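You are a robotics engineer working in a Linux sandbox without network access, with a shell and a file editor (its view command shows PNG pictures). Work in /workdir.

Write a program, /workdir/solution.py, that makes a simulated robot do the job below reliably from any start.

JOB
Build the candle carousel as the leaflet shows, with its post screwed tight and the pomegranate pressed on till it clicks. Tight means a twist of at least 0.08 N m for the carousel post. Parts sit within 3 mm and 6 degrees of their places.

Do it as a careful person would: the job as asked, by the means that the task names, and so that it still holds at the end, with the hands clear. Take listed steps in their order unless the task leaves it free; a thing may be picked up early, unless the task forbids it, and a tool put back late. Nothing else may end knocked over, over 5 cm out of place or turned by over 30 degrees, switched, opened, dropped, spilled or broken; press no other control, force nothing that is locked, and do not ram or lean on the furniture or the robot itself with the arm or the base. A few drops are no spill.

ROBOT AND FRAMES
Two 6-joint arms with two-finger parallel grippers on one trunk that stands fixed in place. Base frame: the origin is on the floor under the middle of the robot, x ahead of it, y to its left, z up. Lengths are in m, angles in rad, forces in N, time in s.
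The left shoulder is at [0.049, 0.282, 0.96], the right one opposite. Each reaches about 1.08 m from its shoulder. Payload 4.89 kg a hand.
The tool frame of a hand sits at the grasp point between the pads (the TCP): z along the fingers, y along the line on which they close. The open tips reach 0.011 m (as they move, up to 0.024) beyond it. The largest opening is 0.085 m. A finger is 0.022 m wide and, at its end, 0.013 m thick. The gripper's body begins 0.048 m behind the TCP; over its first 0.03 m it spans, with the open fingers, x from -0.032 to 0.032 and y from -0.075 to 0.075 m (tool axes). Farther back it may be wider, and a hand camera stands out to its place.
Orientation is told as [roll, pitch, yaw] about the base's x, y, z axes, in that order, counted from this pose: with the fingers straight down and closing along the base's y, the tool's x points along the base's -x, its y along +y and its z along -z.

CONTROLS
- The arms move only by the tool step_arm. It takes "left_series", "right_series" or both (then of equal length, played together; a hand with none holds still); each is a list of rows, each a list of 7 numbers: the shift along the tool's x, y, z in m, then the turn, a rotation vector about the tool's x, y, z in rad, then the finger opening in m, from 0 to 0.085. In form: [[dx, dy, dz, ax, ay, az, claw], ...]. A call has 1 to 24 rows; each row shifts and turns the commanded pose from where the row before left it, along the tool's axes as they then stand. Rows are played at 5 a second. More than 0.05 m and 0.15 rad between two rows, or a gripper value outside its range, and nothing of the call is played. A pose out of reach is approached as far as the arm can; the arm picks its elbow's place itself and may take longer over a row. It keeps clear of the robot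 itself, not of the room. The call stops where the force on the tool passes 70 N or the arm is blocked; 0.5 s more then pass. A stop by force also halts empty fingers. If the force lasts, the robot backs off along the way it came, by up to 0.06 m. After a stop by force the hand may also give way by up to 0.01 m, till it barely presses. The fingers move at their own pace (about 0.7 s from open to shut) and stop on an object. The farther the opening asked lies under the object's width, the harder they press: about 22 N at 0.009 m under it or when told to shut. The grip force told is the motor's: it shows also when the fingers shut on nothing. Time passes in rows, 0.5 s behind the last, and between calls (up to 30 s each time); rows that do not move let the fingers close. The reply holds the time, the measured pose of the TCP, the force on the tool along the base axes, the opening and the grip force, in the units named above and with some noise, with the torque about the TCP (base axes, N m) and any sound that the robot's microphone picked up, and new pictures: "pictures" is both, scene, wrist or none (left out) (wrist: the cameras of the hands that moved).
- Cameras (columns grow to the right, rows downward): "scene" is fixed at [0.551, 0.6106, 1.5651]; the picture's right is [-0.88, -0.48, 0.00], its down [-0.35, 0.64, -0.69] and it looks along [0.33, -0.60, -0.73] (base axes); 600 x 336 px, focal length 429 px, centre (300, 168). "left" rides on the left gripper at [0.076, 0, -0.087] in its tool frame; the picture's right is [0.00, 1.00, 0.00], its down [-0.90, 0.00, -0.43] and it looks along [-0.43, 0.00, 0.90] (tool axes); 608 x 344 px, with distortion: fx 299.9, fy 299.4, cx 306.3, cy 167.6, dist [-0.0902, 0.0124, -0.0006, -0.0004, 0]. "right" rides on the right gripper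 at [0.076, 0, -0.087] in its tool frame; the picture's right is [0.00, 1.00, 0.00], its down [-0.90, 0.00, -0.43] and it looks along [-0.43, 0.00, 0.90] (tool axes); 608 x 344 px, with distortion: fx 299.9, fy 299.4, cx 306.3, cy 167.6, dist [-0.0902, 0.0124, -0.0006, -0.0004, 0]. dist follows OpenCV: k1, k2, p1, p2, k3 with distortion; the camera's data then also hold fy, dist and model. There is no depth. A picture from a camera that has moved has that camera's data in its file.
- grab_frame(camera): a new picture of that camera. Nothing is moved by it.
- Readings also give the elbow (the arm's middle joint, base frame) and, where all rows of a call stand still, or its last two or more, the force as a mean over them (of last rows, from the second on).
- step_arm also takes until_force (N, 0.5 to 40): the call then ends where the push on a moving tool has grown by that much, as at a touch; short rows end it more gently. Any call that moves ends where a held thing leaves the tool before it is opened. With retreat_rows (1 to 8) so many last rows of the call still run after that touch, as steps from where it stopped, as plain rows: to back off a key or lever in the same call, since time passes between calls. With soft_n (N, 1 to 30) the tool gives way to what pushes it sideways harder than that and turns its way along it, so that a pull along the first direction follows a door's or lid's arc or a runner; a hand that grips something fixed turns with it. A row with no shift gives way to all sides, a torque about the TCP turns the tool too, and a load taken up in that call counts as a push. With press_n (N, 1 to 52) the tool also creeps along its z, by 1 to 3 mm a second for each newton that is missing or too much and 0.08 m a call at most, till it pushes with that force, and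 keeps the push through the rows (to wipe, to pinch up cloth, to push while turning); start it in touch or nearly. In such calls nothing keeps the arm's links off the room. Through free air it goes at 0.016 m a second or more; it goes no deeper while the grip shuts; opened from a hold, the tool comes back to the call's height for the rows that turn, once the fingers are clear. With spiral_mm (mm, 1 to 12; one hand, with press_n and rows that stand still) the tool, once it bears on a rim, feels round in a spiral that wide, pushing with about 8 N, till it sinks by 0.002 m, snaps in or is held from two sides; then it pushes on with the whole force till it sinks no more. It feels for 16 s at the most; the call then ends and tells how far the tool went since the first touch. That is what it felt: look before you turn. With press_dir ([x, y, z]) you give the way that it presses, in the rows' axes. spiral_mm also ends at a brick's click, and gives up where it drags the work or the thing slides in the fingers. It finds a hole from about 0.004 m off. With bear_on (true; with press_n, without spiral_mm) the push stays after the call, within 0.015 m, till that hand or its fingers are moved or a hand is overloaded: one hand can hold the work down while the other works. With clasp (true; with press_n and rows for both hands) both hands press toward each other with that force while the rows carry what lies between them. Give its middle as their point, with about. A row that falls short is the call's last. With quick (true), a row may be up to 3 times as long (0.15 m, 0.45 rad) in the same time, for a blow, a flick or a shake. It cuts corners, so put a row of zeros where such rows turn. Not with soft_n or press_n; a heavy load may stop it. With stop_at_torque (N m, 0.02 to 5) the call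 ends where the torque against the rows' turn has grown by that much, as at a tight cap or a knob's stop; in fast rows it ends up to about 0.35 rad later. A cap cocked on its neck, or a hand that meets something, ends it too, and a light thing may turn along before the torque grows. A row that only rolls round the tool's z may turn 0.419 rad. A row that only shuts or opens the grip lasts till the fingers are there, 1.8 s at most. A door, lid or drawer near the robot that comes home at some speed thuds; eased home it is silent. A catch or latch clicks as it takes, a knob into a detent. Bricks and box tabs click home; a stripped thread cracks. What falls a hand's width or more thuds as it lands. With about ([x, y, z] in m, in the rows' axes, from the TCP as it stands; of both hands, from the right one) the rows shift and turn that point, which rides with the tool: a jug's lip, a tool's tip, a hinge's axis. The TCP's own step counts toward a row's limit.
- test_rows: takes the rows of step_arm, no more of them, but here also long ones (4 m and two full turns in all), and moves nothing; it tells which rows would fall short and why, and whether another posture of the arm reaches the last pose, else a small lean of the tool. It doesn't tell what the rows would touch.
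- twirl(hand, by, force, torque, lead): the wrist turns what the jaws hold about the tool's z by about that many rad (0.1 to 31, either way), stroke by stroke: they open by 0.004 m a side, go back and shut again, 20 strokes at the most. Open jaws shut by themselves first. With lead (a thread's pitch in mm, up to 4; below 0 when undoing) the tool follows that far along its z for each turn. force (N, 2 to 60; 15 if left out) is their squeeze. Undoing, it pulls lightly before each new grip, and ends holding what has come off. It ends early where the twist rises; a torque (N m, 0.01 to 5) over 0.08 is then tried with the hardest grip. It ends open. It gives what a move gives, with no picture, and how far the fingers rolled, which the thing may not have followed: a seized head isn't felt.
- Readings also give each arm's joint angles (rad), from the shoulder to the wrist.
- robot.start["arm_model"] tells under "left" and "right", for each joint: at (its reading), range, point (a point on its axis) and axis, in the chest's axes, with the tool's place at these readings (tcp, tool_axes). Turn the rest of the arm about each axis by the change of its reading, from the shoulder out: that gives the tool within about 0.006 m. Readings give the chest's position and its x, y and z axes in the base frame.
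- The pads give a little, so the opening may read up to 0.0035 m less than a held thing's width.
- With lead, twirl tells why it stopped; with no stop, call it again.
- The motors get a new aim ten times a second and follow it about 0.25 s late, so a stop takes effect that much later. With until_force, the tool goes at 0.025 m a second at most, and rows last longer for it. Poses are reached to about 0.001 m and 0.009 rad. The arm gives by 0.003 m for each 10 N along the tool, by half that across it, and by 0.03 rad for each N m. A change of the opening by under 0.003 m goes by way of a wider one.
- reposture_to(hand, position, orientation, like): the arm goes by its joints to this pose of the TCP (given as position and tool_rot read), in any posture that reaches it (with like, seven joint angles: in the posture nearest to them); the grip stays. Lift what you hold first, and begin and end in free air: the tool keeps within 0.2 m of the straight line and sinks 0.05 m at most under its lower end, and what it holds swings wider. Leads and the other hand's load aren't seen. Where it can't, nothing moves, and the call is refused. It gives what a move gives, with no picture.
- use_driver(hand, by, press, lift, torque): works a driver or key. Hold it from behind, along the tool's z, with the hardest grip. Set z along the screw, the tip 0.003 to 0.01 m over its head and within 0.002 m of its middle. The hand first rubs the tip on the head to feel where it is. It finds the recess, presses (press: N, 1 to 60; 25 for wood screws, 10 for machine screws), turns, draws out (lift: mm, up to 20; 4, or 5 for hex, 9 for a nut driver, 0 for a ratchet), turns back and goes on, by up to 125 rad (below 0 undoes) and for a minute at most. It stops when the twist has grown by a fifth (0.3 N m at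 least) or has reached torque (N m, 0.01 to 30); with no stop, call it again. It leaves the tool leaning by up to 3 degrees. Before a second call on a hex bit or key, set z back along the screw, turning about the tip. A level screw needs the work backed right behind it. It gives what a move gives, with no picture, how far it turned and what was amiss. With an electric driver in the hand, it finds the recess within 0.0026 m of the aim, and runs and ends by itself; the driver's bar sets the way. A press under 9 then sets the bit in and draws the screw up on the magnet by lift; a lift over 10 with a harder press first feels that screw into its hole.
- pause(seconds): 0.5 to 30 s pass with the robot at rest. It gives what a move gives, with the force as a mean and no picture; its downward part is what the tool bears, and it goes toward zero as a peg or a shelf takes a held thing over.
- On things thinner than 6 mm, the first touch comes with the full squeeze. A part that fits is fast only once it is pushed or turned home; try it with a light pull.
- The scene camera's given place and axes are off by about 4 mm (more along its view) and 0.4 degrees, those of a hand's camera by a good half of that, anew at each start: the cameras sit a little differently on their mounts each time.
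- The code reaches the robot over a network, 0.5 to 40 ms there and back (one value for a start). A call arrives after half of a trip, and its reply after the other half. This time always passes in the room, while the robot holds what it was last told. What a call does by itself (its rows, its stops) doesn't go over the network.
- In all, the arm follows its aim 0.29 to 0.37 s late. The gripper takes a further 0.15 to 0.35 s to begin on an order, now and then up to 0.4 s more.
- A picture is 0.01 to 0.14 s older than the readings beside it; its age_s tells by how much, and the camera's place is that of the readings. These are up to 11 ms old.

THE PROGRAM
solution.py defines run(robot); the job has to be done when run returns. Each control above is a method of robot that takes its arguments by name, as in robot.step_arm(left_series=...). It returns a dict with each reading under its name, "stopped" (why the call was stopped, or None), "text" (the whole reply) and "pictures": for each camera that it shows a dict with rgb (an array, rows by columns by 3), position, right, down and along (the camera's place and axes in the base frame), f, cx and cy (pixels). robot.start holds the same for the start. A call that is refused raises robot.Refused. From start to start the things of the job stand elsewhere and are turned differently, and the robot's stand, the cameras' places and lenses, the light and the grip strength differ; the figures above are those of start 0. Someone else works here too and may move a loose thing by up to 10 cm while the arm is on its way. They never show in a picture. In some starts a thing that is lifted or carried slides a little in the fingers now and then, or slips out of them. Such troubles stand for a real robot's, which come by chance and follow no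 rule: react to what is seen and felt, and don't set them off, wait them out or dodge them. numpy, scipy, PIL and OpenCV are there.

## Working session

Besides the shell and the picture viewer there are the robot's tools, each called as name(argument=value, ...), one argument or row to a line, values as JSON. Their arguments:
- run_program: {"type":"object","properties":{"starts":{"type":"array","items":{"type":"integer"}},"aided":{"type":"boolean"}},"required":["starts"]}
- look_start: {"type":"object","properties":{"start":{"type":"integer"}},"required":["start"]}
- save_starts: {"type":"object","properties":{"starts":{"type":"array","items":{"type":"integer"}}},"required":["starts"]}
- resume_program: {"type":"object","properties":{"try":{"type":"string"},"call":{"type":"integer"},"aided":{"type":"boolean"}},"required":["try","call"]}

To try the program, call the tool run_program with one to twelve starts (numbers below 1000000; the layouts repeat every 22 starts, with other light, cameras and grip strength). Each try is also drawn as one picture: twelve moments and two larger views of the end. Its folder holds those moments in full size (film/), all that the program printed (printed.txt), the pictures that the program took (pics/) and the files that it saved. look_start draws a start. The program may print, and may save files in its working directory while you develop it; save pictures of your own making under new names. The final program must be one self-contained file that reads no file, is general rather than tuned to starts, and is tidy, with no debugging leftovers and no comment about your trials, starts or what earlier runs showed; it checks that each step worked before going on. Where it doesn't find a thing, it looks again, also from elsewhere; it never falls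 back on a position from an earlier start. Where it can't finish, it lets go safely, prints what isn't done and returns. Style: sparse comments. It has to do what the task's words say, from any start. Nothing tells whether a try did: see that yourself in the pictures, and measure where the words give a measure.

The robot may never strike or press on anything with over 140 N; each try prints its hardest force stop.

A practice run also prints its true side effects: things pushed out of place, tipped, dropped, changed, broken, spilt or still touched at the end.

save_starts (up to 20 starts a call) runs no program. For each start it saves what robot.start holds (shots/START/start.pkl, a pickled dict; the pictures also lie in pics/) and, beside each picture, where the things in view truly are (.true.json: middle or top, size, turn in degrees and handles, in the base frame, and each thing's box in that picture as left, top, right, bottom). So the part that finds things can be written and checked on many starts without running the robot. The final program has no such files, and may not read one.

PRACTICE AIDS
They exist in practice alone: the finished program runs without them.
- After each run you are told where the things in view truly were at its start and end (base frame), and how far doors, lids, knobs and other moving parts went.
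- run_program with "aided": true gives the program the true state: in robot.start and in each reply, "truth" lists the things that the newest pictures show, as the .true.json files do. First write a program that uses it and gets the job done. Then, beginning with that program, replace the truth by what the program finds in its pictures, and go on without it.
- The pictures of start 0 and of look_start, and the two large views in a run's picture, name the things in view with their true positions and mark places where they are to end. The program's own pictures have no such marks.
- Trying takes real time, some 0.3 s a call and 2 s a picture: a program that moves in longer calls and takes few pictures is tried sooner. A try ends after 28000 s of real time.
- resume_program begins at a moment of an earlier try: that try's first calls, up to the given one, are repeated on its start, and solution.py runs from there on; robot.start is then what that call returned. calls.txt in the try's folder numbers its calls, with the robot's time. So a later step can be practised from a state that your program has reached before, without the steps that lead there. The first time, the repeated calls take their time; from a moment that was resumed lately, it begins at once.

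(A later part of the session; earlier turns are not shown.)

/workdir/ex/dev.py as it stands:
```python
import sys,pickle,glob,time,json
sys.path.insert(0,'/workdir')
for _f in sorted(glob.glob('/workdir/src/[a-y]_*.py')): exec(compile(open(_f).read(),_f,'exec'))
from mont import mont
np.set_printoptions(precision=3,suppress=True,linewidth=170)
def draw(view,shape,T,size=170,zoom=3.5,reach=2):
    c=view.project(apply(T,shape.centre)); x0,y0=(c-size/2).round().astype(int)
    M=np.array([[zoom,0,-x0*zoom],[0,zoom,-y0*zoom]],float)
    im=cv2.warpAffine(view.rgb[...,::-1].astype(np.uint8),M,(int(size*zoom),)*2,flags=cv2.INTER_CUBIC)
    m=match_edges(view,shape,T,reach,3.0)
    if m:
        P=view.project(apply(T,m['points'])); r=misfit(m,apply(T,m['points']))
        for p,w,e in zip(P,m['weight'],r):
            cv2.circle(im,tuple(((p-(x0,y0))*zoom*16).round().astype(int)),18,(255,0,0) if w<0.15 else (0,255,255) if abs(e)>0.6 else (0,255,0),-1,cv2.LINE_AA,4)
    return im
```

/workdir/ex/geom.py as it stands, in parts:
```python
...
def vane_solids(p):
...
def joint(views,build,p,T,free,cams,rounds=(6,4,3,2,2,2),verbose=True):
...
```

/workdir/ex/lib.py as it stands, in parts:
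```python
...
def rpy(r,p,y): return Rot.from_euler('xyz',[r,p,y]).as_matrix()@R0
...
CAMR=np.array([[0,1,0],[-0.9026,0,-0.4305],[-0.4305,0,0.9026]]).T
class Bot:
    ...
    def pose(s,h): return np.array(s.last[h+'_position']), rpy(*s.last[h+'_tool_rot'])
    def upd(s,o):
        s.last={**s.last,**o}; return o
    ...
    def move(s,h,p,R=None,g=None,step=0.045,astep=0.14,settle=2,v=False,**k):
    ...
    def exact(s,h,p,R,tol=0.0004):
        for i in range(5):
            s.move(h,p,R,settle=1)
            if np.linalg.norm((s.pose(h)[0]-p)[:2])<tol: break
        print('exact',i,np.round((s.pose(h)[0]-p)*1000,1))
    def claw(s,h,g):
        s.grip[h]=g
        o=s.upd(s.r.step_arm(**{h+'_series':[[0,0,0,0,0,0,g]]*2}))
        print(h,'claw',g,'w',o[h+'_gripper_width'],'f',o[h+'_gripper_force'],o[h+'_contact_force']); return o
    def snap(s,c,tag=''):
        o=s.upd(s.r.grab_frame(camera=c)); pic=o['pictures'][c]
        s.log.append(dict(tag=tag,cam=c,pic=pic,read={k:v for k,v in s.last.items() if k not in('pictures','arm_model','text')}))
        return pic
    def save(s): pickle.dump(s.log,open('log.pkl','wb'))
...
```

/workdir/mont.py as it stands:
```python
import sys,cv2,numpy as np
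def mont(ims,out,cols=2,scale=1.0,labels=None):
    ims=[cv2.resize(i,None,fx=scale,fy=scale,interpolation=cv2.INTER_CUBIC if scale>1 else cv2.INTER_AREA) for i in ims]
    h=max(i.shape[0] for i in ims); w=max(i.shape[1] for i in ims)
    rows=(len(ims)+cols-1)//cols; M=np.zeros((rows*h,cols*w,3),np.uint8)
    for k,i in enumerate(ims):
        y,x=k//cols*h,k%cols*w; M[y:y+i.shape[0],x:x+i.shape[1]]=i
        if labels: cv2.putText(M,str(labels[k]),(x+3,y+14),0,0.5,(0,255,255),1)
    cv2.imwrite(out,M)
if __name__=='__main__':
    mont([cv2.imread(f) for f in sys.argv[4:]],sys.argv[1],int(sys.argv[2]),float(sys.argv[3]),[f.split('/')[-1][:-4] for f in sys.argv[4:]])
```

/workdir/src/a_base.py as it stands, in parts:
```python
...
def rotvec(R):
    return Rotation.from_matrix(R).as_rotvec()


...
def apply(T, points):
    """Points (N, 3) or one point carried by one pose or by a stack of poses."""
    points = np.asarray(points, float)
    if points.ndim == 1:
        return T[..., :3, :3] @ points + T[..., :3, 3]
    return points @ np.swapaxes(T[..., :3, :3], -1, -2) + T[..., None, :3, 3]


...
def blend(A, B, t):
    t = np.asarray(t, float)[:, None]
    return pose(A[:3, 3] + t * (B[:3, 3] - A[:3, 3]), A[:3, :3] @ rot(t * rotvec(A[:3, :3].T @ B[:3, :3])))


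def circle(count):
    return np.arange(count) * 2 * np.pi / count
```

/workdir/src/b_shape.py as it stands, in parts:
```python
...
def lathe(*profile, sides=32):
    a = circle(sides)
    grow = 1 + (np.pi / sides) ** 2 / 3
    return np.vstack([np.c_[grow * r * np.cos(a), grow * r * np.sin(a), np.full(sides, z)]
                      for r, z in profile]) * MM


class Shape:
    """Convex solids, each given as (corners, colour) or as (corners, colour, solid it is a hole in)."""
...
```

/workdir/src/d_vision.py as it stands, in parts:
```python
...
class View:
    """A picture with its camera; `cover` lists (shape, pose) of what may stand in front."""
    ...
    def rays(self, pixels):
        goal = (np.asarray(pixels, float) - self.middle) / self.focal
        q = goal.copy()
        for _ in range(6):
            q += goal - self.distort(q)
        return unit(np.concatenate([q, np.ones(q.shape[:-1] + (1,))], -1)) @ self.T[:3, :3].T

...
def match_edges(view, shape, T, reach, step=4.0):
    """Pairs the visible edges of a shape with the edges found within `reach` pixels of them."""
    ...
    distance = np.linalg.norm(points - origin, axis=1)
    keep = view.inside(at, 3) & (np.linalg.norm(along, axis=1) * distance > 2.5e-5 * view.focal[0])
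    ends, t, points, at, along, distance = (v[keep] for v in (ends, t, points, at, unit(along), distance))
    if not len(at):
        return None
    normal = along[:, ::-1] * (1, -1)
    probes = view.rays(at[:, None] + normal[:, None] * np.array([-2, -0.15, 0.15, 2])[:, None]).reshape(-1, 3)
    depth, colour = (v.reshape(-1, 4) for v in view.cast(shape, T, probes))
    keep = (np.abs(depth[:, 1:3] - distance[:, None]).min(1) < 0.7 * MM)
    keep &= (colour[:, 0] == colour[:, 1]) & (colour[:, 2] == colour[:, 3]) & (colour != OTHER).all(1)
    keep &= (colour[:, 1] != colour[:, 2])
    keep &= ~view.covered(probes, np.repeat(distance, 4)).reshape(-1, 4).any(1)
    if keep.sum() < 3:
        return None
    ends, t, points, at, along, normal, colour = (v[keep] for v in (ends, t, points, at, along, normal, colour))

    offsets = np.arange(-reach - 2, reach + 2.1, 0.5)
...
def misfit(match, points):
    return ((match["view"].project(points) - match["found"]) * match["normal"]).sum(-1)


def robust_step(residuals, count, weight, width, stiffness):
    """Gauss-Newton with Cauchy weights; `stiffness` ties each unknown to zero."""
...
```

resume_program(
  try="006_start27",
  call=53,
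)

```text
start 27: the program ran to its end; ended at 234 s after 42 calls; force stops 0; side effects: carousel light0 is still touched; picture: runs/007_start27/film.png
truly, at the start (base frame, m): red tealight middle [0.702, 0.34, 0.751], turned 91.0 degrees; red tealight middle [0.946, 0.378, 0.749], turned 58.0 degrees; red tealight middle [0.838, 0.015, 0.751], turned 180.0 degrees; red tealight middle [0.884, -0.27, 0.751], turned 45.0 degrees; slotted wooden hub middle [0.916, 0.156, 0.748], turned 145.0 degrees; melon vane middle [0.657, 0.172, 0.748], turned -150.0 degrees; melon vane middle [0.824, 0.373, 0.743], turned -66.0 degrees; melon vane middle [0.868, 0.247, 0.748], turned 176.0 degrees; melon vane middle [0.68, -0.186, 0.759], turned -90.0 degrees; melon vane middle [0.729, -0.285, 0.748], turned -105.0 degrees; melon vane middle [0.738, -0.095, 0.748], turned 173.0 degrees; carousel post middle [0.895, 0.03, 0.817], turned 0.0 degrees; pomegranate finial middle [0.818, -0.094, 0.765], turned 165.0 degrees; marble carousel foot middle [0.73, 0.03, 0.753], turned -90.0 degrees; carousel board middle [0.785, 0.03, 0.746], turned -90.0 degrees
truly, at the end (base frame, m): red tealight middle [0.73, 0.1, 0.953], turned 47.0 degrees; red tealight middle [0.947, 0.378, 0.749], turned 57.0 degrees; red tealight middle [0.838, 0.015, 0.751], turned 180.0 degrees; slotted wooden hub middle [0.916, 0.156, 0.748], turned 145.0 degrees; melon vane middle [0.657, 0.172, 0.747], turned -150.0 degrees; melon vane middle [0.824, 0.372, 0.743], turned -66.0 degrees; melon vane middle [0.868, 0.247, 0.748], turned 176.0 degrees; melon vane middle [0.68, -0.186, 0.759], turned -90.0 degrees; melon vane middle [0.729, -0.286, 0.748], turned -105.0 degrees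; melon vane middle [0.738, -0.095, 0.748], turned 173.0 degrees; carousel post middle [0.73, 0.03, 0.835], turned 2.0 degrees; pomegranate finial middle [0.818, -0.094, 0.765], turned 165.0 degrees; marble carousel foot middle [0.73, 0.03, 0.753], turned -91.0 degrees; carousel board middle [0.785, 0.03, 0.746], turned -90.0 degrees; carousel leaflet middle [1.076, -0.07, 0.863], turned -90.0 degrees
left claw 0.024 w 0.0242 f 0.1 [-0.3, 0.7, -0.3]
left claw 0.04 w 0.0402 f 0.1 [-0.1, 0.3, -0.1]
exact 4 [-0.1  0.5  0.1]
left claw 0.006 w 0.0157 f 33.8 [-2.1, -1.3, 0.2]
132.9 [0.73, 0.03, 0.8837] [0.004, 0.003, -3.011] 0.0244 [-0.02, 0.03, 0.0] ['fingers rolled: 12.008', 'strokes: 5'] None ['stopped', 'text', 'time', 'chest position', 'chest axes', 'fingers rolled', 'strokes', 'pictures']
184.4 [0.7298, 0.0299, 0.8832] [0.0, -0.018, -2.445] 0.0244 [0.0, -0.04, -0.01] ['fingers rolled: 12.008', 'strokes: 5'] None ['stopped', 'text', 'time', 'chest position', 'chest axes', 'fingers rolled', 'strokes', 'pictures']
207.2 [0.7298, 0.0302, 0.8834] [-0.003, -0.004, -0.433] 0.0235 [0.01, -0.04, -0.03] ['fingers rolled: 0.995', 'strokes: 3', 'stopped: the twist at the wrist rose to the torque asked for'] the twist at the wrist rose to the torque asked for ['stopped', 'text', 'time', 'chest position', 'chest axes', 'fingers rolled', 'strokes', 'pictures']
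left claw 0.04 w 0.0404 f 0.0 [-0.2, 0.3, -0.3]
exact 1 [ 0.2 -0.1  0.5]
left claw 0.03 w 0.038 f 34.7 [0.7, 0.5, -0.3]
```

```bash
cd /workdir; python3 -c "
import pickle,numpy as np
from mont import mont
L=pickle.load(open('runs/007_start27/log.pkl','rb'));L2=pickle.load(open('runs/005_start5/log.pkl','rb'))
print([(i,l['tag']) for i,l in enumerate(L)])
g=lambda l:l['pic']['rgb'][...,::-1]
def c(l,x,y,s=130): return g(l)[max(0,y-s//2):y+s//2,x-s//2:x+s//2]
mont([c(L[8],306,200),c(L[9],306,110),c(L[10],306,190),c(L[12],306,200),c(L[13],306,200),c(L2[32],306,145),c(L2[34],304,180),c(L2[8],309,125)],'v2.png',4,3.6)
mont([g(L[i])[:,130:480] for i in (1,2,6,7,8,11,12,13)],'v.png',4,1)
"
```

```text
[(0, 'postfree'), (1, 'postfree'), (2, 'postfree'), (3, 'postfree'), (4, 'screw'), (5, 'screw'), (6, 'screw'), (7, 'poston'), (8, 'poston'), (9, 'tea'), (10, 'teaheld'), (11, 'teaheld'), (12, 'teaheld'), (13, 'teaheld')]
```

View /workdir/v.png

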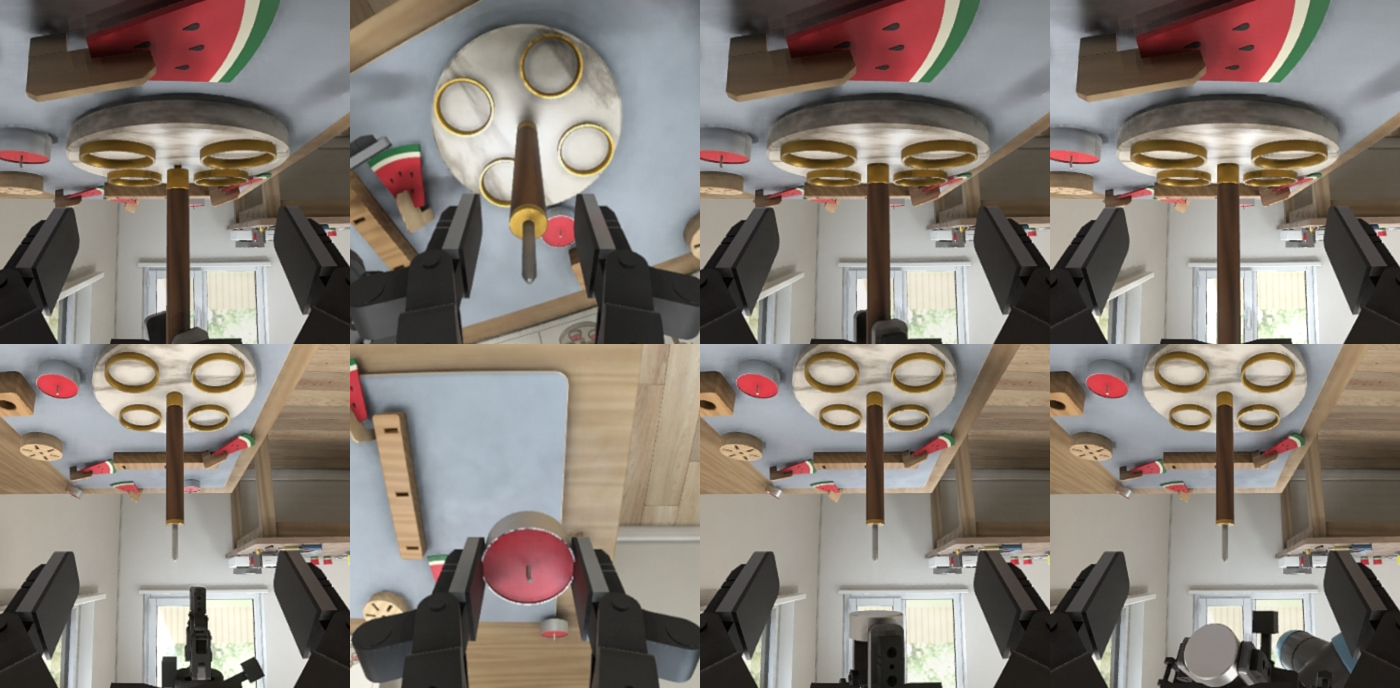

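View /workdir/v2.png

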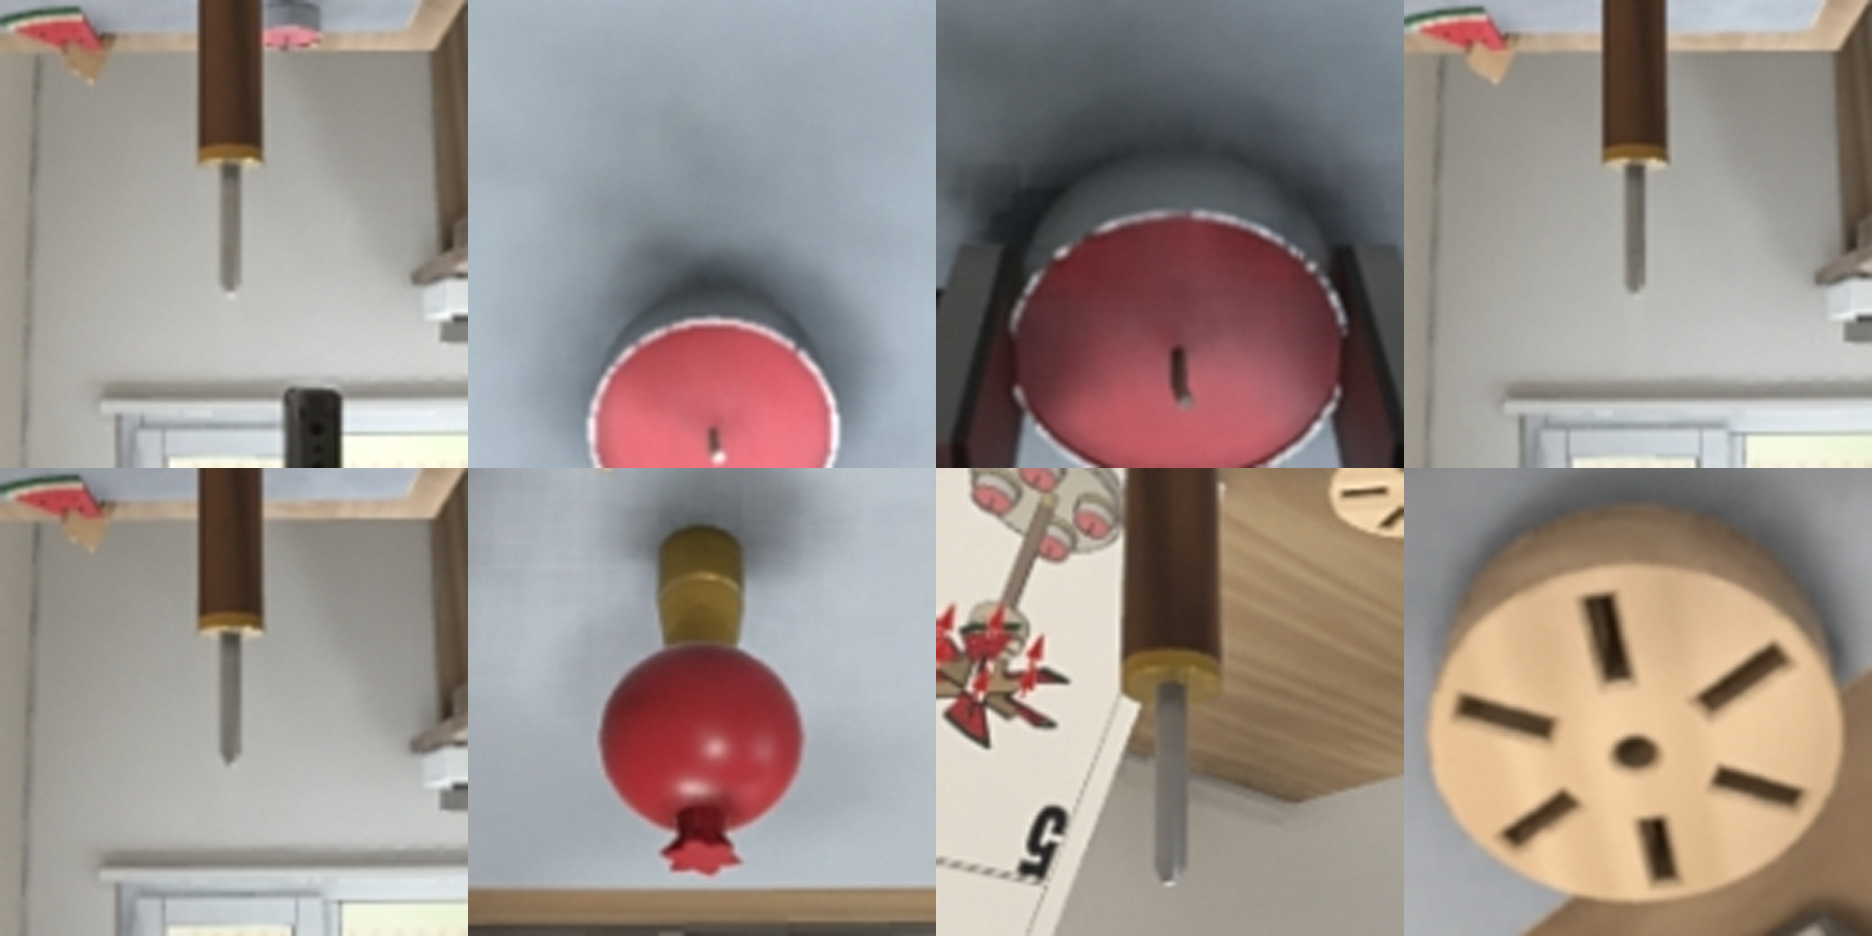

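```bash
cd /workdir; cat > ex/g2.py <<'E'
exec(open('/workdir/ex/geom.py').read())
def foot_solids(p):
    R,top,rc,ro,ri,rh,sr,sh=p
    S=[(lathe((R,-top),(R,0),sides=48),OTHER),(lathe((sr,0),(sr,sh),sides=12),BRASS)]
    S[0]=(S[0][0],NONE)
    for a in circle(4)+np.pi/4:
        c=np.array([np.cos(a),np.sin(a),0])*rc*MM
        S+=[(lathe((ro,0),(ro,rh))+c,BRASS),(lathe((ri,-1),(ri,rh+0.01))+c,BRASS,len(S))]
    return S
out={}
for run in('006_start27','006_start5','006_start1'):
    L=pickle.load(open(f'/workdir/runs/{run}/log.pkl','rb'))
    V=[View(l['pic']) for l in L[:10]]
    for v,l in zip(V,L): v.cam=int(l['cam']=='right')
    p=[77,18,50,23.5,20.5,6,2.6,11]; T=[pose((0.73,0.03,0.757))]
    vs=[(0,v) for v in V]
    p,T=joint(vs,foot_solids,p,T,[],2,(8,6),False)
    p,T=joint(vs,foot_solids,p,T,[2,3,4,5,6,7],2,(4,4,3,2,2),False)
    p,T=joint(vs,foot_solids,p,T,[2,3,4,5,6,7],2,(2,))
    print(p,T[0][:3,3]*1000,rotvec(T[0][:3,:3])*1000)
    out[run]={}
    for h,v in (('left',V[0]),('right',V[5])): e=inv(v.given)@v.T; out[run][h]=e; print(e[:3,3]*1000,rotvec(e[:3,:3])*1000)
    sh=Shape(foot_solids(p))
    for v in V:
        m=match_edges(v,sh,T[0],2); P=apply(T[0],m['points']); r=misfit(m,P); w=m['weight']/(1+(r/0.5)**2)
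        d=np.linalg.solve((m['normal'].T*w)@m['normal'],(m['normal'].T*w)@r); print(d.round(2),end='')
    print()
pickle.dump(out,open('/workdir/ex/mounts.pkl','wb'))
mont([draw(V[i],sh,T[0],240,2.5) for i in (0,3,7)],'/workdir/v.png',3)
E
time python3 ex/g2.py
```

```text
2 3934 med 0.355 0.88
[77.    18.    54.237 24.417 21.001  4.279  3.061  9.35 ] [730.484  30.176 756.883] [-3.924 -6.756 16.843]
[ -3.451   4.167 -10.755] [  1.549  14.78  -13.336]
[ -1.698   4.308 -18.094] [ 3.408  8.233 -9.406]
[ 0.11 -0.02][-0.13 -0.12][-0.2   0.19][ 0.08 -0.04][0.16 0.01][-0.04  0.15][-0.11  0.02][ 0.14 -0.34][-0.09  0.06][ 0.15 -0.03]
2 3990 med 0.44 0.9
[77.    18.    52.349 23.496 20.346  4.231  2.959  9.252] [729.869  30.179 756.763] [ 10.26    3.407 -26.298]
[3.091 2.279 0.298] [ 11.77  -19.148  20.434]
[ 1.877 -0.749 -4.675] [  1.792 -13.201  25.132]
[-0.24  0.08][ 0.21 -0.07][0.36 0.03][-0.27  0.05][-0.2  -0.07][-0.07 -0.23][0.05 0.25][-0.1   0.49][ 0.11 -0.13][-0.   -0.16]
2 3977 med 0.441 0.86
[77.    18.    53.772 24.166 20.781  4.014  2.931  9.7  ] [730.177  29.875 756.928] [  4.807  -5.252 -19.249]
[ 1.951  1.894 -5.589] [-2.675 -8.708 16.379]
[  3.59    1.902 -14.139] [ 0.647 -9.321 15.778]
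[0.16 0.02][ 0.2 -0.3][-0.54 -0.34][0.02 0.24][-0.13  0.11][-0.16 -0.07][ 0.35 -0.17][0.22 0.08][-0.22  0.01][-0.08  0.17]
real	0m12.958s
user	0m22.546s
sys	0m0.697s
```

View /workdir/v.png

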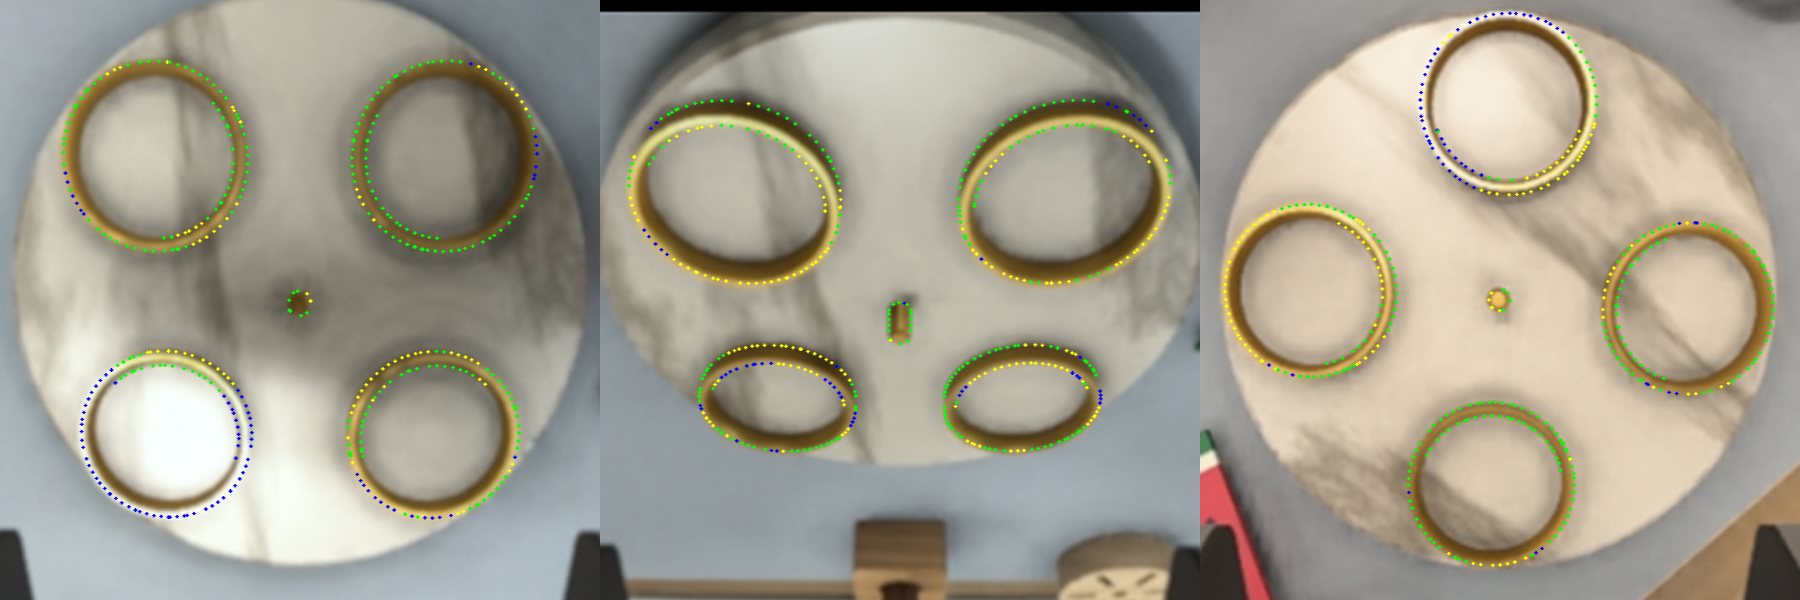

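```bash
cd /workdir; cat > ex/ba2.py <<'E'
exec(open('/workdir/ex/dev.py').read())
def feats(v):
    g=cv2.cvtColor(v.rgb.astype(np.uint8),cv2.COLOR_RGB2GRAY)
    m=np.ones(g.shape,np.uint8); m[205:,:215]=0; m[205:,400:]=0
    k,d=cv2.SIFT_create(contrastThreshold=0.01,enable_precise_upscale=True).detectAndCompute(g,m)
    s=np.array([a.size for a in k]); px=np.array([a.pt for a in k]); d=np.sqrt(d/d.sum(1,keepdims=True))
    return v.rays(px)@v.T[:3,:3],d,s
def calib(V,cam,maxsize=8):
    Fs=[feats(v) for v in V]; A=[];B=[];I=[];J=[];S=[]
    for i,j in itertools.combinations(range(len(V)),2):
        if np.linalg.norm(V[i].eye-V[j].eye)<0.03: continue
        for a,b in cv2.BFMatcher().knnMatch(Fs[i][1],Fs[j][1],k=2):
            if a.distance<0.8*b.distance: A.append(Fs[i][0][a.queryIdx]);B.append(Fs[j][0][a.trainIdx]);I.append(i);J.append(j);S.append(max(Fs[i][2][a.queryIdx],Fs[j][2][a.trainIdx]))
    A,B,I,J,S=map(np.array,(A,B,I,J,S)); G=np.array([v.given for v in V]); M=pose(np.zeros((2,3)))
    def res(x):
        x=x.reshape(2,6); T=G@(M@pose(x[:,:3],rot(x[:,3:])))[cam]
        ra=np.einsum('nij,nj->ni',T[I,:3,:3],A); rb=np.einsum('nij,nj->ni',T[J,:3,:3],B); t=T[J,:3,3]-T[I,:3,3]
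        na,nb=np.cross(t,rb),np.cross(t,ra)
        return (ra*na).sum(1)/np.sqrt((na**2).sum(1)+(nb**2).sum(1))*300
    r=res(np.zeros(12)); ok=(abs(r)<8)&(S<maxsize)
    for w in (2,1,0.5,0.3,0.3):
        x=robust_step(res,12,ok/(1+(S/4)**2),w,([2e4]*3+[8e3]*3)*2).reshape(2,6); r=res(x); M=M@pose(x[:,:3],rot(x[:,3:]))
    print(ok.sum(),np.median(abs(r[ok])).round(2),*[np.r_[m[:3,3],rotvec(m[:3,:3])]*1000 for m in M])
    return M
if __name__=='__main__':
  out={}
  for run in('006_start27','006_start5','006_start1'):
    L=pickle.load(open(f'/workdir/runs/{run}/log.pkl','rb'))
    V=[View(l['pic']) for l in L[:10]]; cam=np.array([int(l['cam']=='right') for l in L[:10]])
    calib(V,cam,4); out[run]=calib(V,cam); calib(V[:5],cam[:5]); calib(V[5:],cam[5:]); print()
  L=pickle.load(open(f'/workdir/runs/005_start5/log.pkl','rb'))[:35]
  V=[View(l['pic']) for l in L]; cam=np.array([int(l['cam']=='right') for l in L]); calib(V,cam)
  pickle.dump(out,open('/workdir/ex/mounts.pkl','wb'))
E
time python3 ex/ba2.py
```

```text
631 0.26 [-0.926  2.914 -1.487  1.896  1.141 -0.49 ] [ 0.2    2.535 -8.474  2.917 -2.923  4.892]
951 0.28 [-0.953  2.874 -1.52   1.733  1.22  -0.747] [ 0.185  2.555 -8.426  2.893 -2.882  5.03 ]
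211 0.25 [-1.013  3.08  -0.885  2.953  1.381  0.565] [0. 0. 0. 0. 0. 0.]
185 0.22 [0. 0. 0. 0. 0. 0.] [ 0.325  2.066 -2.767  4.667 -2.676  2.973]

472 0.43 [ 0.96   0.033  1.829  2.279 -6.153  1.301] [ 0.655 -3.083 -2.537 -5.559 -2.247  3.737]
723 0.46 [ 1.032  0.293  0.994  2.891 -6.435  1.156] [ 0.677 -3.036 -3.474 -5.836 -2.466  4.122]
210 0.39 [ 0.203 -0.415  3.75   2.023 -2.236 -0.72 ] [0. 0. 0. 0. 0. 0.]
137 0.29 [0. 0. 0. 0. 0. 0.] [ 0.224 -2.724  0.107 -5.393 -3.395  8.269]

357 0.35 [ 1.045  1.241  1.426 -0.083 -1.829  0.366] [ 1.95   0.803 -5.04   1.493  0.547  3.135]
565 0.36 [ 1.245  1.805 -2.323 -0.705 -1.339 -1.019] [ 1.963  1.531 -9.82   2.055  0.921  2.255]
143 0.42 [ 1.069  0.448 -3.159 -6.232 -0.635 -9.152] [0. 0. 0. 0. 0. 0.]
146 0.3 [0. 0. 0. 0. 0. 0.] [ 1.485  0.953 -7.023  1.296  2.659  2.421]

6694 0.42 [ 0.79  -0.278  4.087  1.11  -4.331 -1.104] [-0.122 -1.791  0.091 -0.594  0.639  0.169]
real	0m28.522s
user	0m41.880s
sys	0m2.923s
```

```bash
cd /workdir; cat > ex/t.py <<'E'
exec(open('/workdir/ex/dev.py').read())
sys.path.insert(0,'/workdir/ex')
import lib
for run in('006_start27','006_start5','006_start1'):
  L=pickle.load(open(f'/workdir/runs/{run}/log.pkl','rb'))
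  for h in HANDS:
    M=[]
    for l in L:
        if l['cam']!=h: continue
        T=pose(l['read'][h+'_position'],lib.rpy(*l['read'][h+'_tool_rot'])); v=View(l['pic']); e=inv(T)@v.given
        M.append([*e[:3,3]*1000,*rotvec(lib.CAMR.T@e[:3,:3])*1000,l['pic']['age_s']])
    print(h,np.mean(M,0),np.std(M,0))
print(np.array(M))
E
python3 ex/t.py
```

```text
left [ 75.554   0.181 -86.698  -1.21    0.006   0.298   0.13 ] [0.302 0.245 0.226 1.39  1.161 0.868 0.007]
right [ 75.715   0.307 -86.636  -0.464  -0.272  -0.942   0.125] [0.35  0.262 0.242 1.24  1.003 0.901 0.011]
left [ 75.987  -0.182 -86.85    0.64    1.645   0.204   0.036] [0.347 0.294 0.164 1.337 1.116 0.842 0.009]
right [ 75.901  -0.3   -87.034  -0.402   0.862   0.158   0.029] [0.506 0.375 0.338 1.042 1.186 0.548 0.009]
left [ 75.553  -0.282 -86.768   0.651   0.107  -0.279   0.042] [0.234 0.26  0.135 0.64  0.763 0.571 0.006]
right [ 75.542  -0.218 -86.738   0.744  -0.429   0.299   0.039] [0.324 0.466 0.114 0.673 0.896 0.517 0.01 ]
[[ 74.941   0.274 -86.811   1.658  -0.907  -0.747   0.02 ]
 [ 75.247  -0.673 -86.729   0.138   0.196   0.101   0.048]
 [ 75.731  -0.247 -86.889  -0.015   0.871  -0.528   0.045]
 [ 75.009   0.247 -86.468   2.     -0.325   0.621   0.022]
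 [ 75.701   0.792 -86.606   0.552  -1.806   0.212   0.05 ]
 [ 75.786  -0.437 -86.79    0.811  -0.979   0.466   0.043]
 [ 75.724  -0.437 -86.711   1.029  -1.363   0.66    0.038]
 [ 75.645  -0.437 -86.774   1.126  -1.165   0.637   0.043]
 [ 75.82   -0.633 -86.798   0.071   0.637   0.729   0.04 ]
 [ 75.82   -0.633 -86.798   0.071   0.55    0.839   0.044]]
```

```bash
cd /workdir; cat > ex/t.py <<'E'
exec(open('/workdir/ex/ba2.py').read().split("if __name__")[0])
sys.path.insert(0,'/workdir/ex')
import lib
for run,n in(('006_start27',10),('006_start5',10),('006_start1',10),('005_start5',21)):
    L=pickle.load(open(f'/workdir/runs/{run}/log.pkl','rb'))[:n]
    V=[View(l['pic']) for l in L]; cam=np.array([int(l['cam']=='right') for l in L])
    calib(V,cam)
    for v,l in zip(V,L):
        h=l['cam']; v.T=v.given=pose(l['read'][h+'_position'],lib.rpy(*l['read'][h+'_tool_rot']))@pose(lib.CAMP,rot(rotvec(lib.CAMR)))
    calib(V,cam); print()
E
python3 ex/t.py
```

```text
951 0.28 [-0.953  2.874 -1.52   1.733  1.22  -0.747] [ 0.185  2.555 -8.426  2.893 -2.882  5.03 ]
946 0.27 [-0.641  2.564  2.752  3.042 -0.382 -0.472] [ 0.625  2.403 -4.769  3.284 -3.878  5.88 ]

723 0.46 [ 1.032  0.293  0.994  2.891 -6.435  1.156] [ 0.677 -3.036 -3.474 -5.836 -2.466  4.122]
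758 0.34 [ 0.621 -0.232  0.974 -1.299 -3.934 -0.182] [-0.111 -1.697 -2.568 -3.467 -0.398  1.331]

565 0.36 [ 1.245  1.805 -2.323 -0.705 -1.339 -1.019] [ 1.963  1.531 -9.82   2.055  0.921  2.255]
567 0.32 [ 0.538  0.929  2.115 -2.763  0.164 -1.936] [ 2.128  0.831 -5.203  0.806 -0.587  3.149]

3726 0.41 [ 0.931 -0.054  4.541  3.189 -5.106 -0.343] [ 0.182 -1.857  0.438 -0.505 -0.365  1.651]
3721 0.28 [ 0.862 -0.047  3.689  2.117 -4.795 -1.501] [-0.27  -1.49  -0.476 -1.263  0.061  1.324]
```

```bash
cd /workdir; cat >> ex/geom.py <<'E'
sys.path.insert(0,'/workdir/ex')
import lib
NOM=pose(lib.CAMP,rot(rotvec(lib.CAMR)))
def toolpose(l,h=None): h=h or l['cam']; return pose(l['read'][h+'_position'],lib.rpy(*l['read'][h+'_tool_rot']))
def mkview(l,mount=np.eye(4),mix=1.0):
    v=View(l['pic']); v.given=blend(v.given,toolpose(l)@NOM,[mix])[0]; v.T=v.given@mount; v.cam=int(l['cam']=='right'); return v
def shifts(V,sh,T):
    out=[]
    for v in V:
        m=match_edges(v,sh,T,2); P=apply(T,m['points']); r=misfit(m,P); w=m['weight']/(1+(r/0.5)**2)
        out.append(np.linalg.solve((m['normal'].T*w)@m['normal'],(m['normal'].T*w)@r))
    return np.array(out)
E
cat > ex/t.py <<'E'
exec(open('/workdir/ex/geom.py').read())
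L=pickle.load(open('/workdir/runs/005_start5/log.pkl','rb'))
p0,T0=pickle.load(open('/workdir/ex/g1.pkl','rb'))
for mix in(0,0.5,1,1.4):
    V=[mkview(L[i],mix=mix) for i in list(range(21,32))+[35]]
    for v in V: v.cam=0
    p,T=joint([(0,v) for v in V],vane_solids,p0,T0[:1],[],1,(5,4,3,2),False)
    e=inv(V[0].given)@V[0].T; s=shifts(V,Shape(vane_solids(p)),T[0]); print(mix,e[:3,3]*1000,rotvec(e[:3,:3])*1000,s.std(0))
    if mix==1: print(s.T.round(2))
E
python3 ex/t.py
```

```text
0 [-0.1   -1.635 -0.015] [-0.076 -1.953  5.419] [0.154 0.217]
0.5 [-0.395 -1.472  0.11 ] [0.156 0.864 0.253] [0.154 0.17 ]
1 [-0.584 -1.305  0.162] [ 0.383  2.906 -3.784] [0.259 0.2  ]
[[ 0.11  0.18 -0.69 -0.13  0.17  0.1   0.18  0.23  0.03 -0.37  0.07 -0.13]
 [-0.28 -0.08 -0.16 -0.05 -0.   -0.2   0.43 -0.2   0.17  0.14  0.19 -0.11]]
1.4 [-0.725 -1.201  0.186] [ 0.458  4.447 -6.898] [0.374 0.261]
```

```bash
cd /workdir; cat > ex/models.py <<'E'
def hub_solids(p):
    R,h,a,b,w,r=p
    S=[(lathe((R,0),(R,h)),WOOD),(lathe((r,-0.01),(r,h+0.01),sides=12),DARK,0)]
    return S+[(box(a,b,-w,w,5,h+0.01)@rot(Z*t).T,DARK,0) for t in circle(6)]
def post_solids(p):
    r,rf,hf,top,hc,rc,rp,tip,cone=p
    return [(lathe((r,1),(r,top-1),sides=24),WALNUT),(lathe((rf,0),(rf,hf),sides=24),BRASS),(lathe((rc,top-hc),(rc,top),sides=24),BRASS),(lathe((rp,top-1),(rp,tip-cone),(0.5,tip),sides=12),METAL)]
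def tea_solids(p):
    R,h,r,d=p
    return [(lathe((R,0),(R,h)),METAL),(lathe((r,h-1),(r,h+d)),RED)]
def fin_solids(p):
    r,zc,R,Rz,rc,top,r2=p
    t=np.linspace(-1.35,1.35,13)
    return [(lathe(*zip(R*np.cos(t),zc+Rz*np.sin(t)),sides=24),RED),(lathe((r,0),(r,9),(r2,zc-10),sides=16),BRASS),(lathe((rc,zc+10),(rc,top),sides=8),RED)]
E
cat > ex/g3.py <<'E'
exec(open('/workdir/ex/geom.py').read()); exec(open('/workdir/ex/models.py').read())
L=pickle.load(open('/workdir/runs/005_start5/log.pkl','rb'))
M=dict(left=pose(np.array([0.86,-0.05,3.7])*MM,rot(np.array([2.1,-4.8,-1.5])*MM)),right=pose(np.array([-0.27,-1.49,-0.2])*MM,rot(np.array([-1,0.3,1])*MM)))
def V(*i): return [mkview(L[k],M[L[k]['cam']],0.7) for k in i]
ims=[]
vs=V(7,8,9); best=None
for y in np.radians(np.arange(0,60,5)):
    sh=Shape(hub_solids([28,18,11.5,24.5,1.9,3])); T=pose((0.916,0.156,0.739),rot(Z*y)); s=match_edges(vs[0],sh,T,3)['weight'].mean()
    if best is None or s>best[0]: best=(s,T)
p,T=joint([(0,v) for v in vs],hub_solids,[28,18,11.5,24.5,1.9,3],[best[1]],[],0,(4,3),False)
p,T=joint([(0,v) for v in vs],hub_solids,p,T,[0,1,2,3,4,5],0,(3,2,2)); print('hub',p,T[0][:3,3]*1000,np.degrees(rotvec(T[0][:3,:3]))); ims+=[draw(v,Shape(hub_solids(p)),T[0],140,3.2) for v in vs[:2]]
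vs=V(11,12,13)
p,T=joint([(0,v) for v in vs],tea_solids,[19,16,18.3,0.01],[pose((0.702,0.34,0.739))],[0,1,2],0,(5,3,2,2)); print('tea',p,T[0][:3,3]*1000,np.degrees(rotvec(T[0][:3,:3]))); ims+=[draw(v,Shape(tea_solids(p)),T[0],140,3.2) for v in vs[:2]]
vs=V(32,33,23,24,25,28,6)
p,T=joint([(0,v) for v in vs],fin_solids,[6,33,14,13,3,52,5],[pose((0.818,-0.094,0.739))],[0,1,2,3,4,5,6],0,(5,3,2,2)); print('fin',p,T[0][:3,3]*1000,np.degrees(rotvec(T[0][:3,:3]))); ims+=[draw(v,Shape(fin_solids(p)),T[0],140,3.2) for v in vs[:2]]
L=pickle.load(open('/workdir/runs/007_start27/log.pkl','rb'))
M=dict(left=pose(np.array([-0.6,2.5,1])*MM,rot(np.array([3,-0.4,-0.5])*MM)),right=pose(np.array([0.6,2.4,-3])*MM,rot(np.array([3.3,-3.9,5])*MM)))
vs=V(7,8,12)
p,T=joint([(0,v) for v in vs],post_solids,[8,8.1,12,124,2.5,8.2,2.5,156,3],[pose((0.73,0.03,0.757))],[0,1,2,3,4,5,6,7],0,(5,3,2,2)); print('post',p,T[0][:3,3]*1000,np.degrees(rotvec(T[0][:3,:3]))); ims+=[draw(v,Shape(post_solids(p)),T[0],224,2) for v in vs[:2]]
mont(ims,'/workdir/v.png',4)
E
python3 ex/g3.py
```

```text
3 748 med 0.239 1.0
2 749 med 0.227 1.0
2 746 med 0.24 1.0
hub [27.897 16.693 11.674 24.386  1.811  2.82 ] [915.771 156.255 740.282] [-0.457 -0.357 25.089]
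5 162 med 0.205 0.93
3 171 med 0.132 0.81
2 229 med 0.095 0.66
2 377 med 0.104 0.66
tea [19.477 14.64  18.249  0.01 ] [701.949 340.125 740.324] [-0.099 -0.207 -0.264]
5 310 med 0.181 0.95
3 311 med 0.147 0.91
2 321 med 0.135 0.9
2 326 med 0.146 0.91
fin [ 6.355 33.717 13.665 12.679  4.375 51.802  4.466] [818.132 -93.984 739.15 ] [ 0.121 -0.067  4.54 ]
5 124 med 0.083 0.98
3 73 med 0.159 0.95
2 73 med 0.041 0.89
2 71 med 0.142 0.96
post [  7.964   7.236  13.979 122.546   1.755   7.79    2.263 154.144   3.   ] [729.745  30.847 757.374] [ 0.87  -0.127 -1.454]
```

View /workdir/v.png

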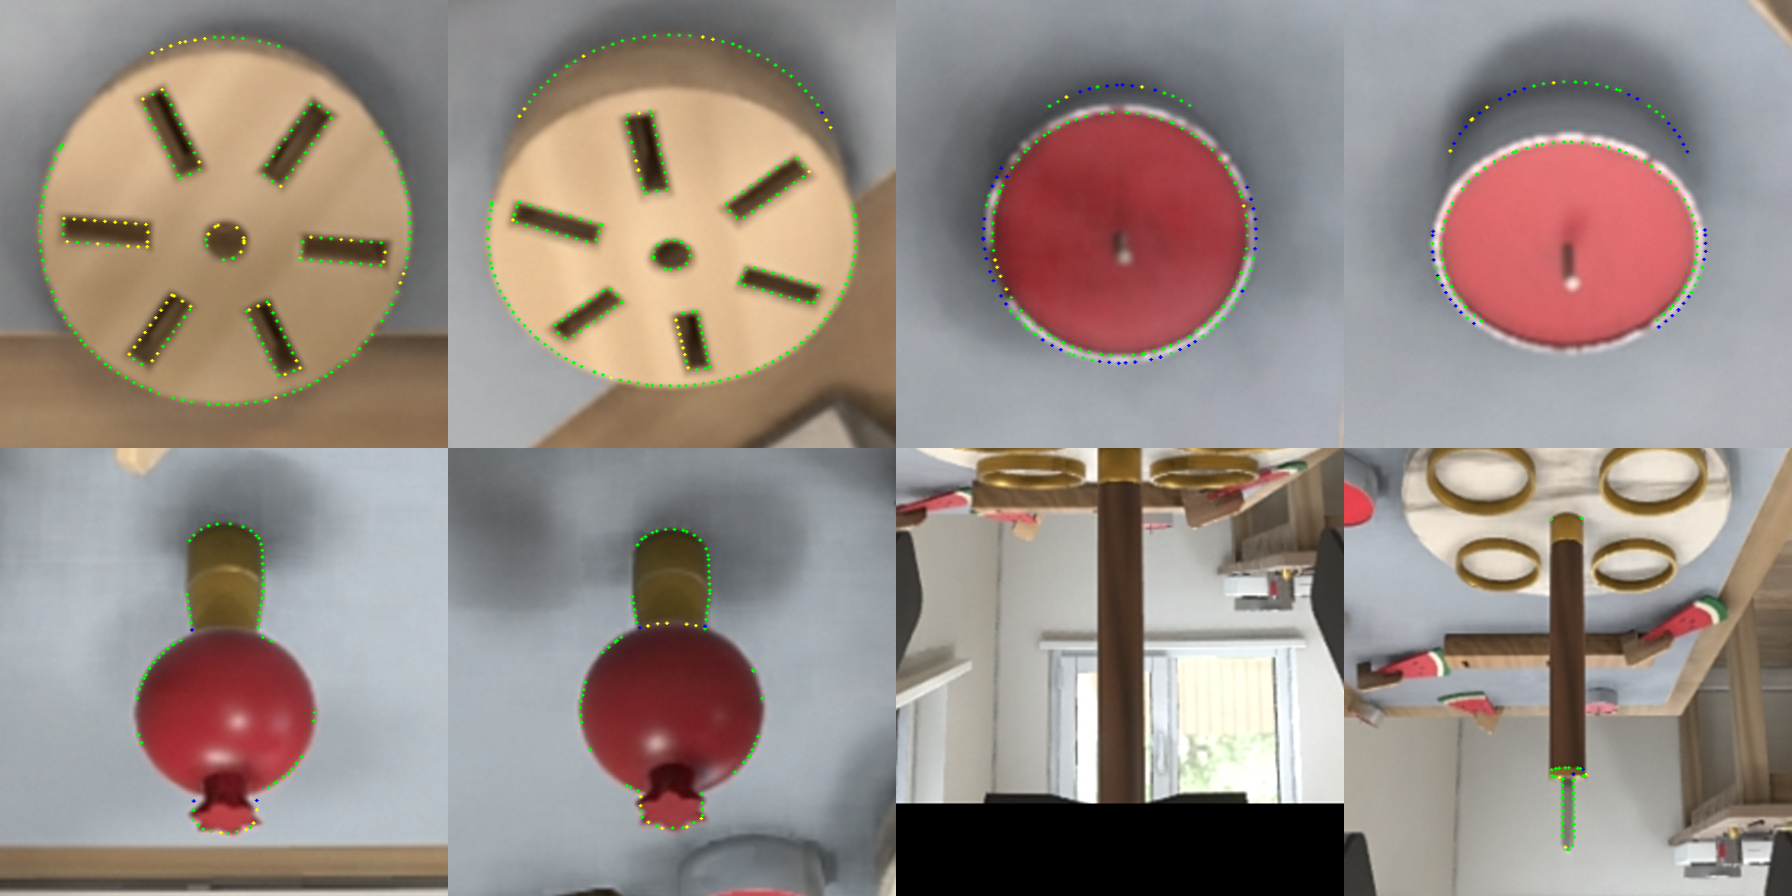

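```bash
cd /workdir; python3 - <<'E'
s=open('src/d_vision.py').read()
s=s.replace("keep = (np.abs(depth[:, 1:3] - distance[:, None]).min(1) < 0.7 * MM)","keep = np.abs(depth[:, 1:3] - distance[:, None]).min(1) < 3 * MM")
open('src/d_vision.py','w').write(s)
E
cat > ex/e5.py <<'E'
def run(robot):
    b=Bot(robot); L,Rt='left','right'; b.grip[L]=0.03
    b.upd(robot.pause(seconds=0.5))
    def rest(h):
        b.upd(robot.pause(seconds=0.5)); print('  at',b.last[h+'_position'],b.last[h+'_contact_force'],b.last[h+'_ft_torque'],b.last[h+'_gripper_width'])
    a=np.radians(44.3); C=np.array([0.73+0.052*np.cos(a),0.03+0.052*np.sin(a),0]); R=rpy(0,0,a+np.pi/2-np.pi)
    R=rpy(0,0,a-np.pi/2+np.pi/2)
    b.move(L,C+[0.03,0.03,0.97],R); b.move(L,C+[0.0,0.0,0.96],R)
    b.move(L,C+[0.06,0.06,0.96],rpy(0,0.5,a)); b.move(L,[0.7,0.3,0.9],rpy(0,0,0)); b.move(L,[0.702,0.34,0.77],rpy(0,0,0),step=0.02); b.claw(L,0.07); b.move(L,[0.702,0.34,0.9],rpy(0,0,0))
    b.move(Rt,[0.72,-0.10,0.93],rpy(0,-0.9,1.57))
    R=rpy(0,-0.1,-0.3)
    b.move(L,[0.916,0.156,0.86],R,g=0.08); b.snap(L,'hub')
    b.exact(L,[0.916,0.156,0.785],R); b.exact(L,[0.916,0.156,0.766],R); b.claw(L,0.047); b.snap(L,'hubheld')
    b.move(L,[0.9,0.156,0.9],R); b.snap(L,'hubheld')
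    b.move(L,[0.73,0.08,0.99],rpy(0,-1.0,-1.2)); b.move(L,[0.73,0.03,0.97],rpy(0,-1.1,-1.2)); b.snap(Rt,'hubheld')
    b.move(L,[0.73,0.05,0.99],R)
    b.exact(L,[0.73,0.03,0.945],R); b.snap(Rt,'hubheld'); b.snap(L,'hubheld')
    b.move(L,[0.73,0.03,0.90],R,step=0.004,until_force=4); rest(L); b.snap(Rt,'hubheld')
    b.claw(L,0.07); b.move(L,[0.73,0.03,0.96],R); b.snap(L,'hubon'); b.snap(Rt,'hubon')
    b.move(Rt,[0.68,-0.18,0.93],rpy(0,0,1.57),g=0.012)
    b.move(L,[0.73,0.14,0.96],rpy(0,-0.8,-1.45),g=0.085); b.snap(L,'hubon')
    TV=np.array([[0,1,0],[-0.9977,0,-0.067],[-0.067,0,0.9977]]); O=np.array([0.68,-0.136,0.7595])
    R=rpy(0,-0.067,1.5708); G=O+TV@[0.027,0,0.0115+0.024]
    b.move(Rt,G+[0,0,0.03],R); b.snap(Rt,'vane'); b.exact(Rt,G,R); b.claw(Rt,0); b.snap(Rt,'vaneheld')
    b.move(Rt,G+TV[:,2]*0.03,R,step=0.005,v=True); b.snap(Rt,'vaneheld')
    b.move(Rt,[0.7,-0.15,0.99],rpy(0,0,1.57))
    for yaw,pitch in((1.57,-0.9),(0.8,-0.6),(0,0),(-1,0),(-1.57,0.5)):
        b.move(Rt,[0.73,-0.0,0.985],rpy(0,pitch,yaw)); b.snap(L,'vaneheld')
    b.snap(Rt,'vaneheld')
    b.move(Rt,[0.73,-0.05,0.99],rpy(0,0,0))
    b.save()
E
cat ex/lib.py ex/e5.py > solution.py
```

```text
(no output)
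```

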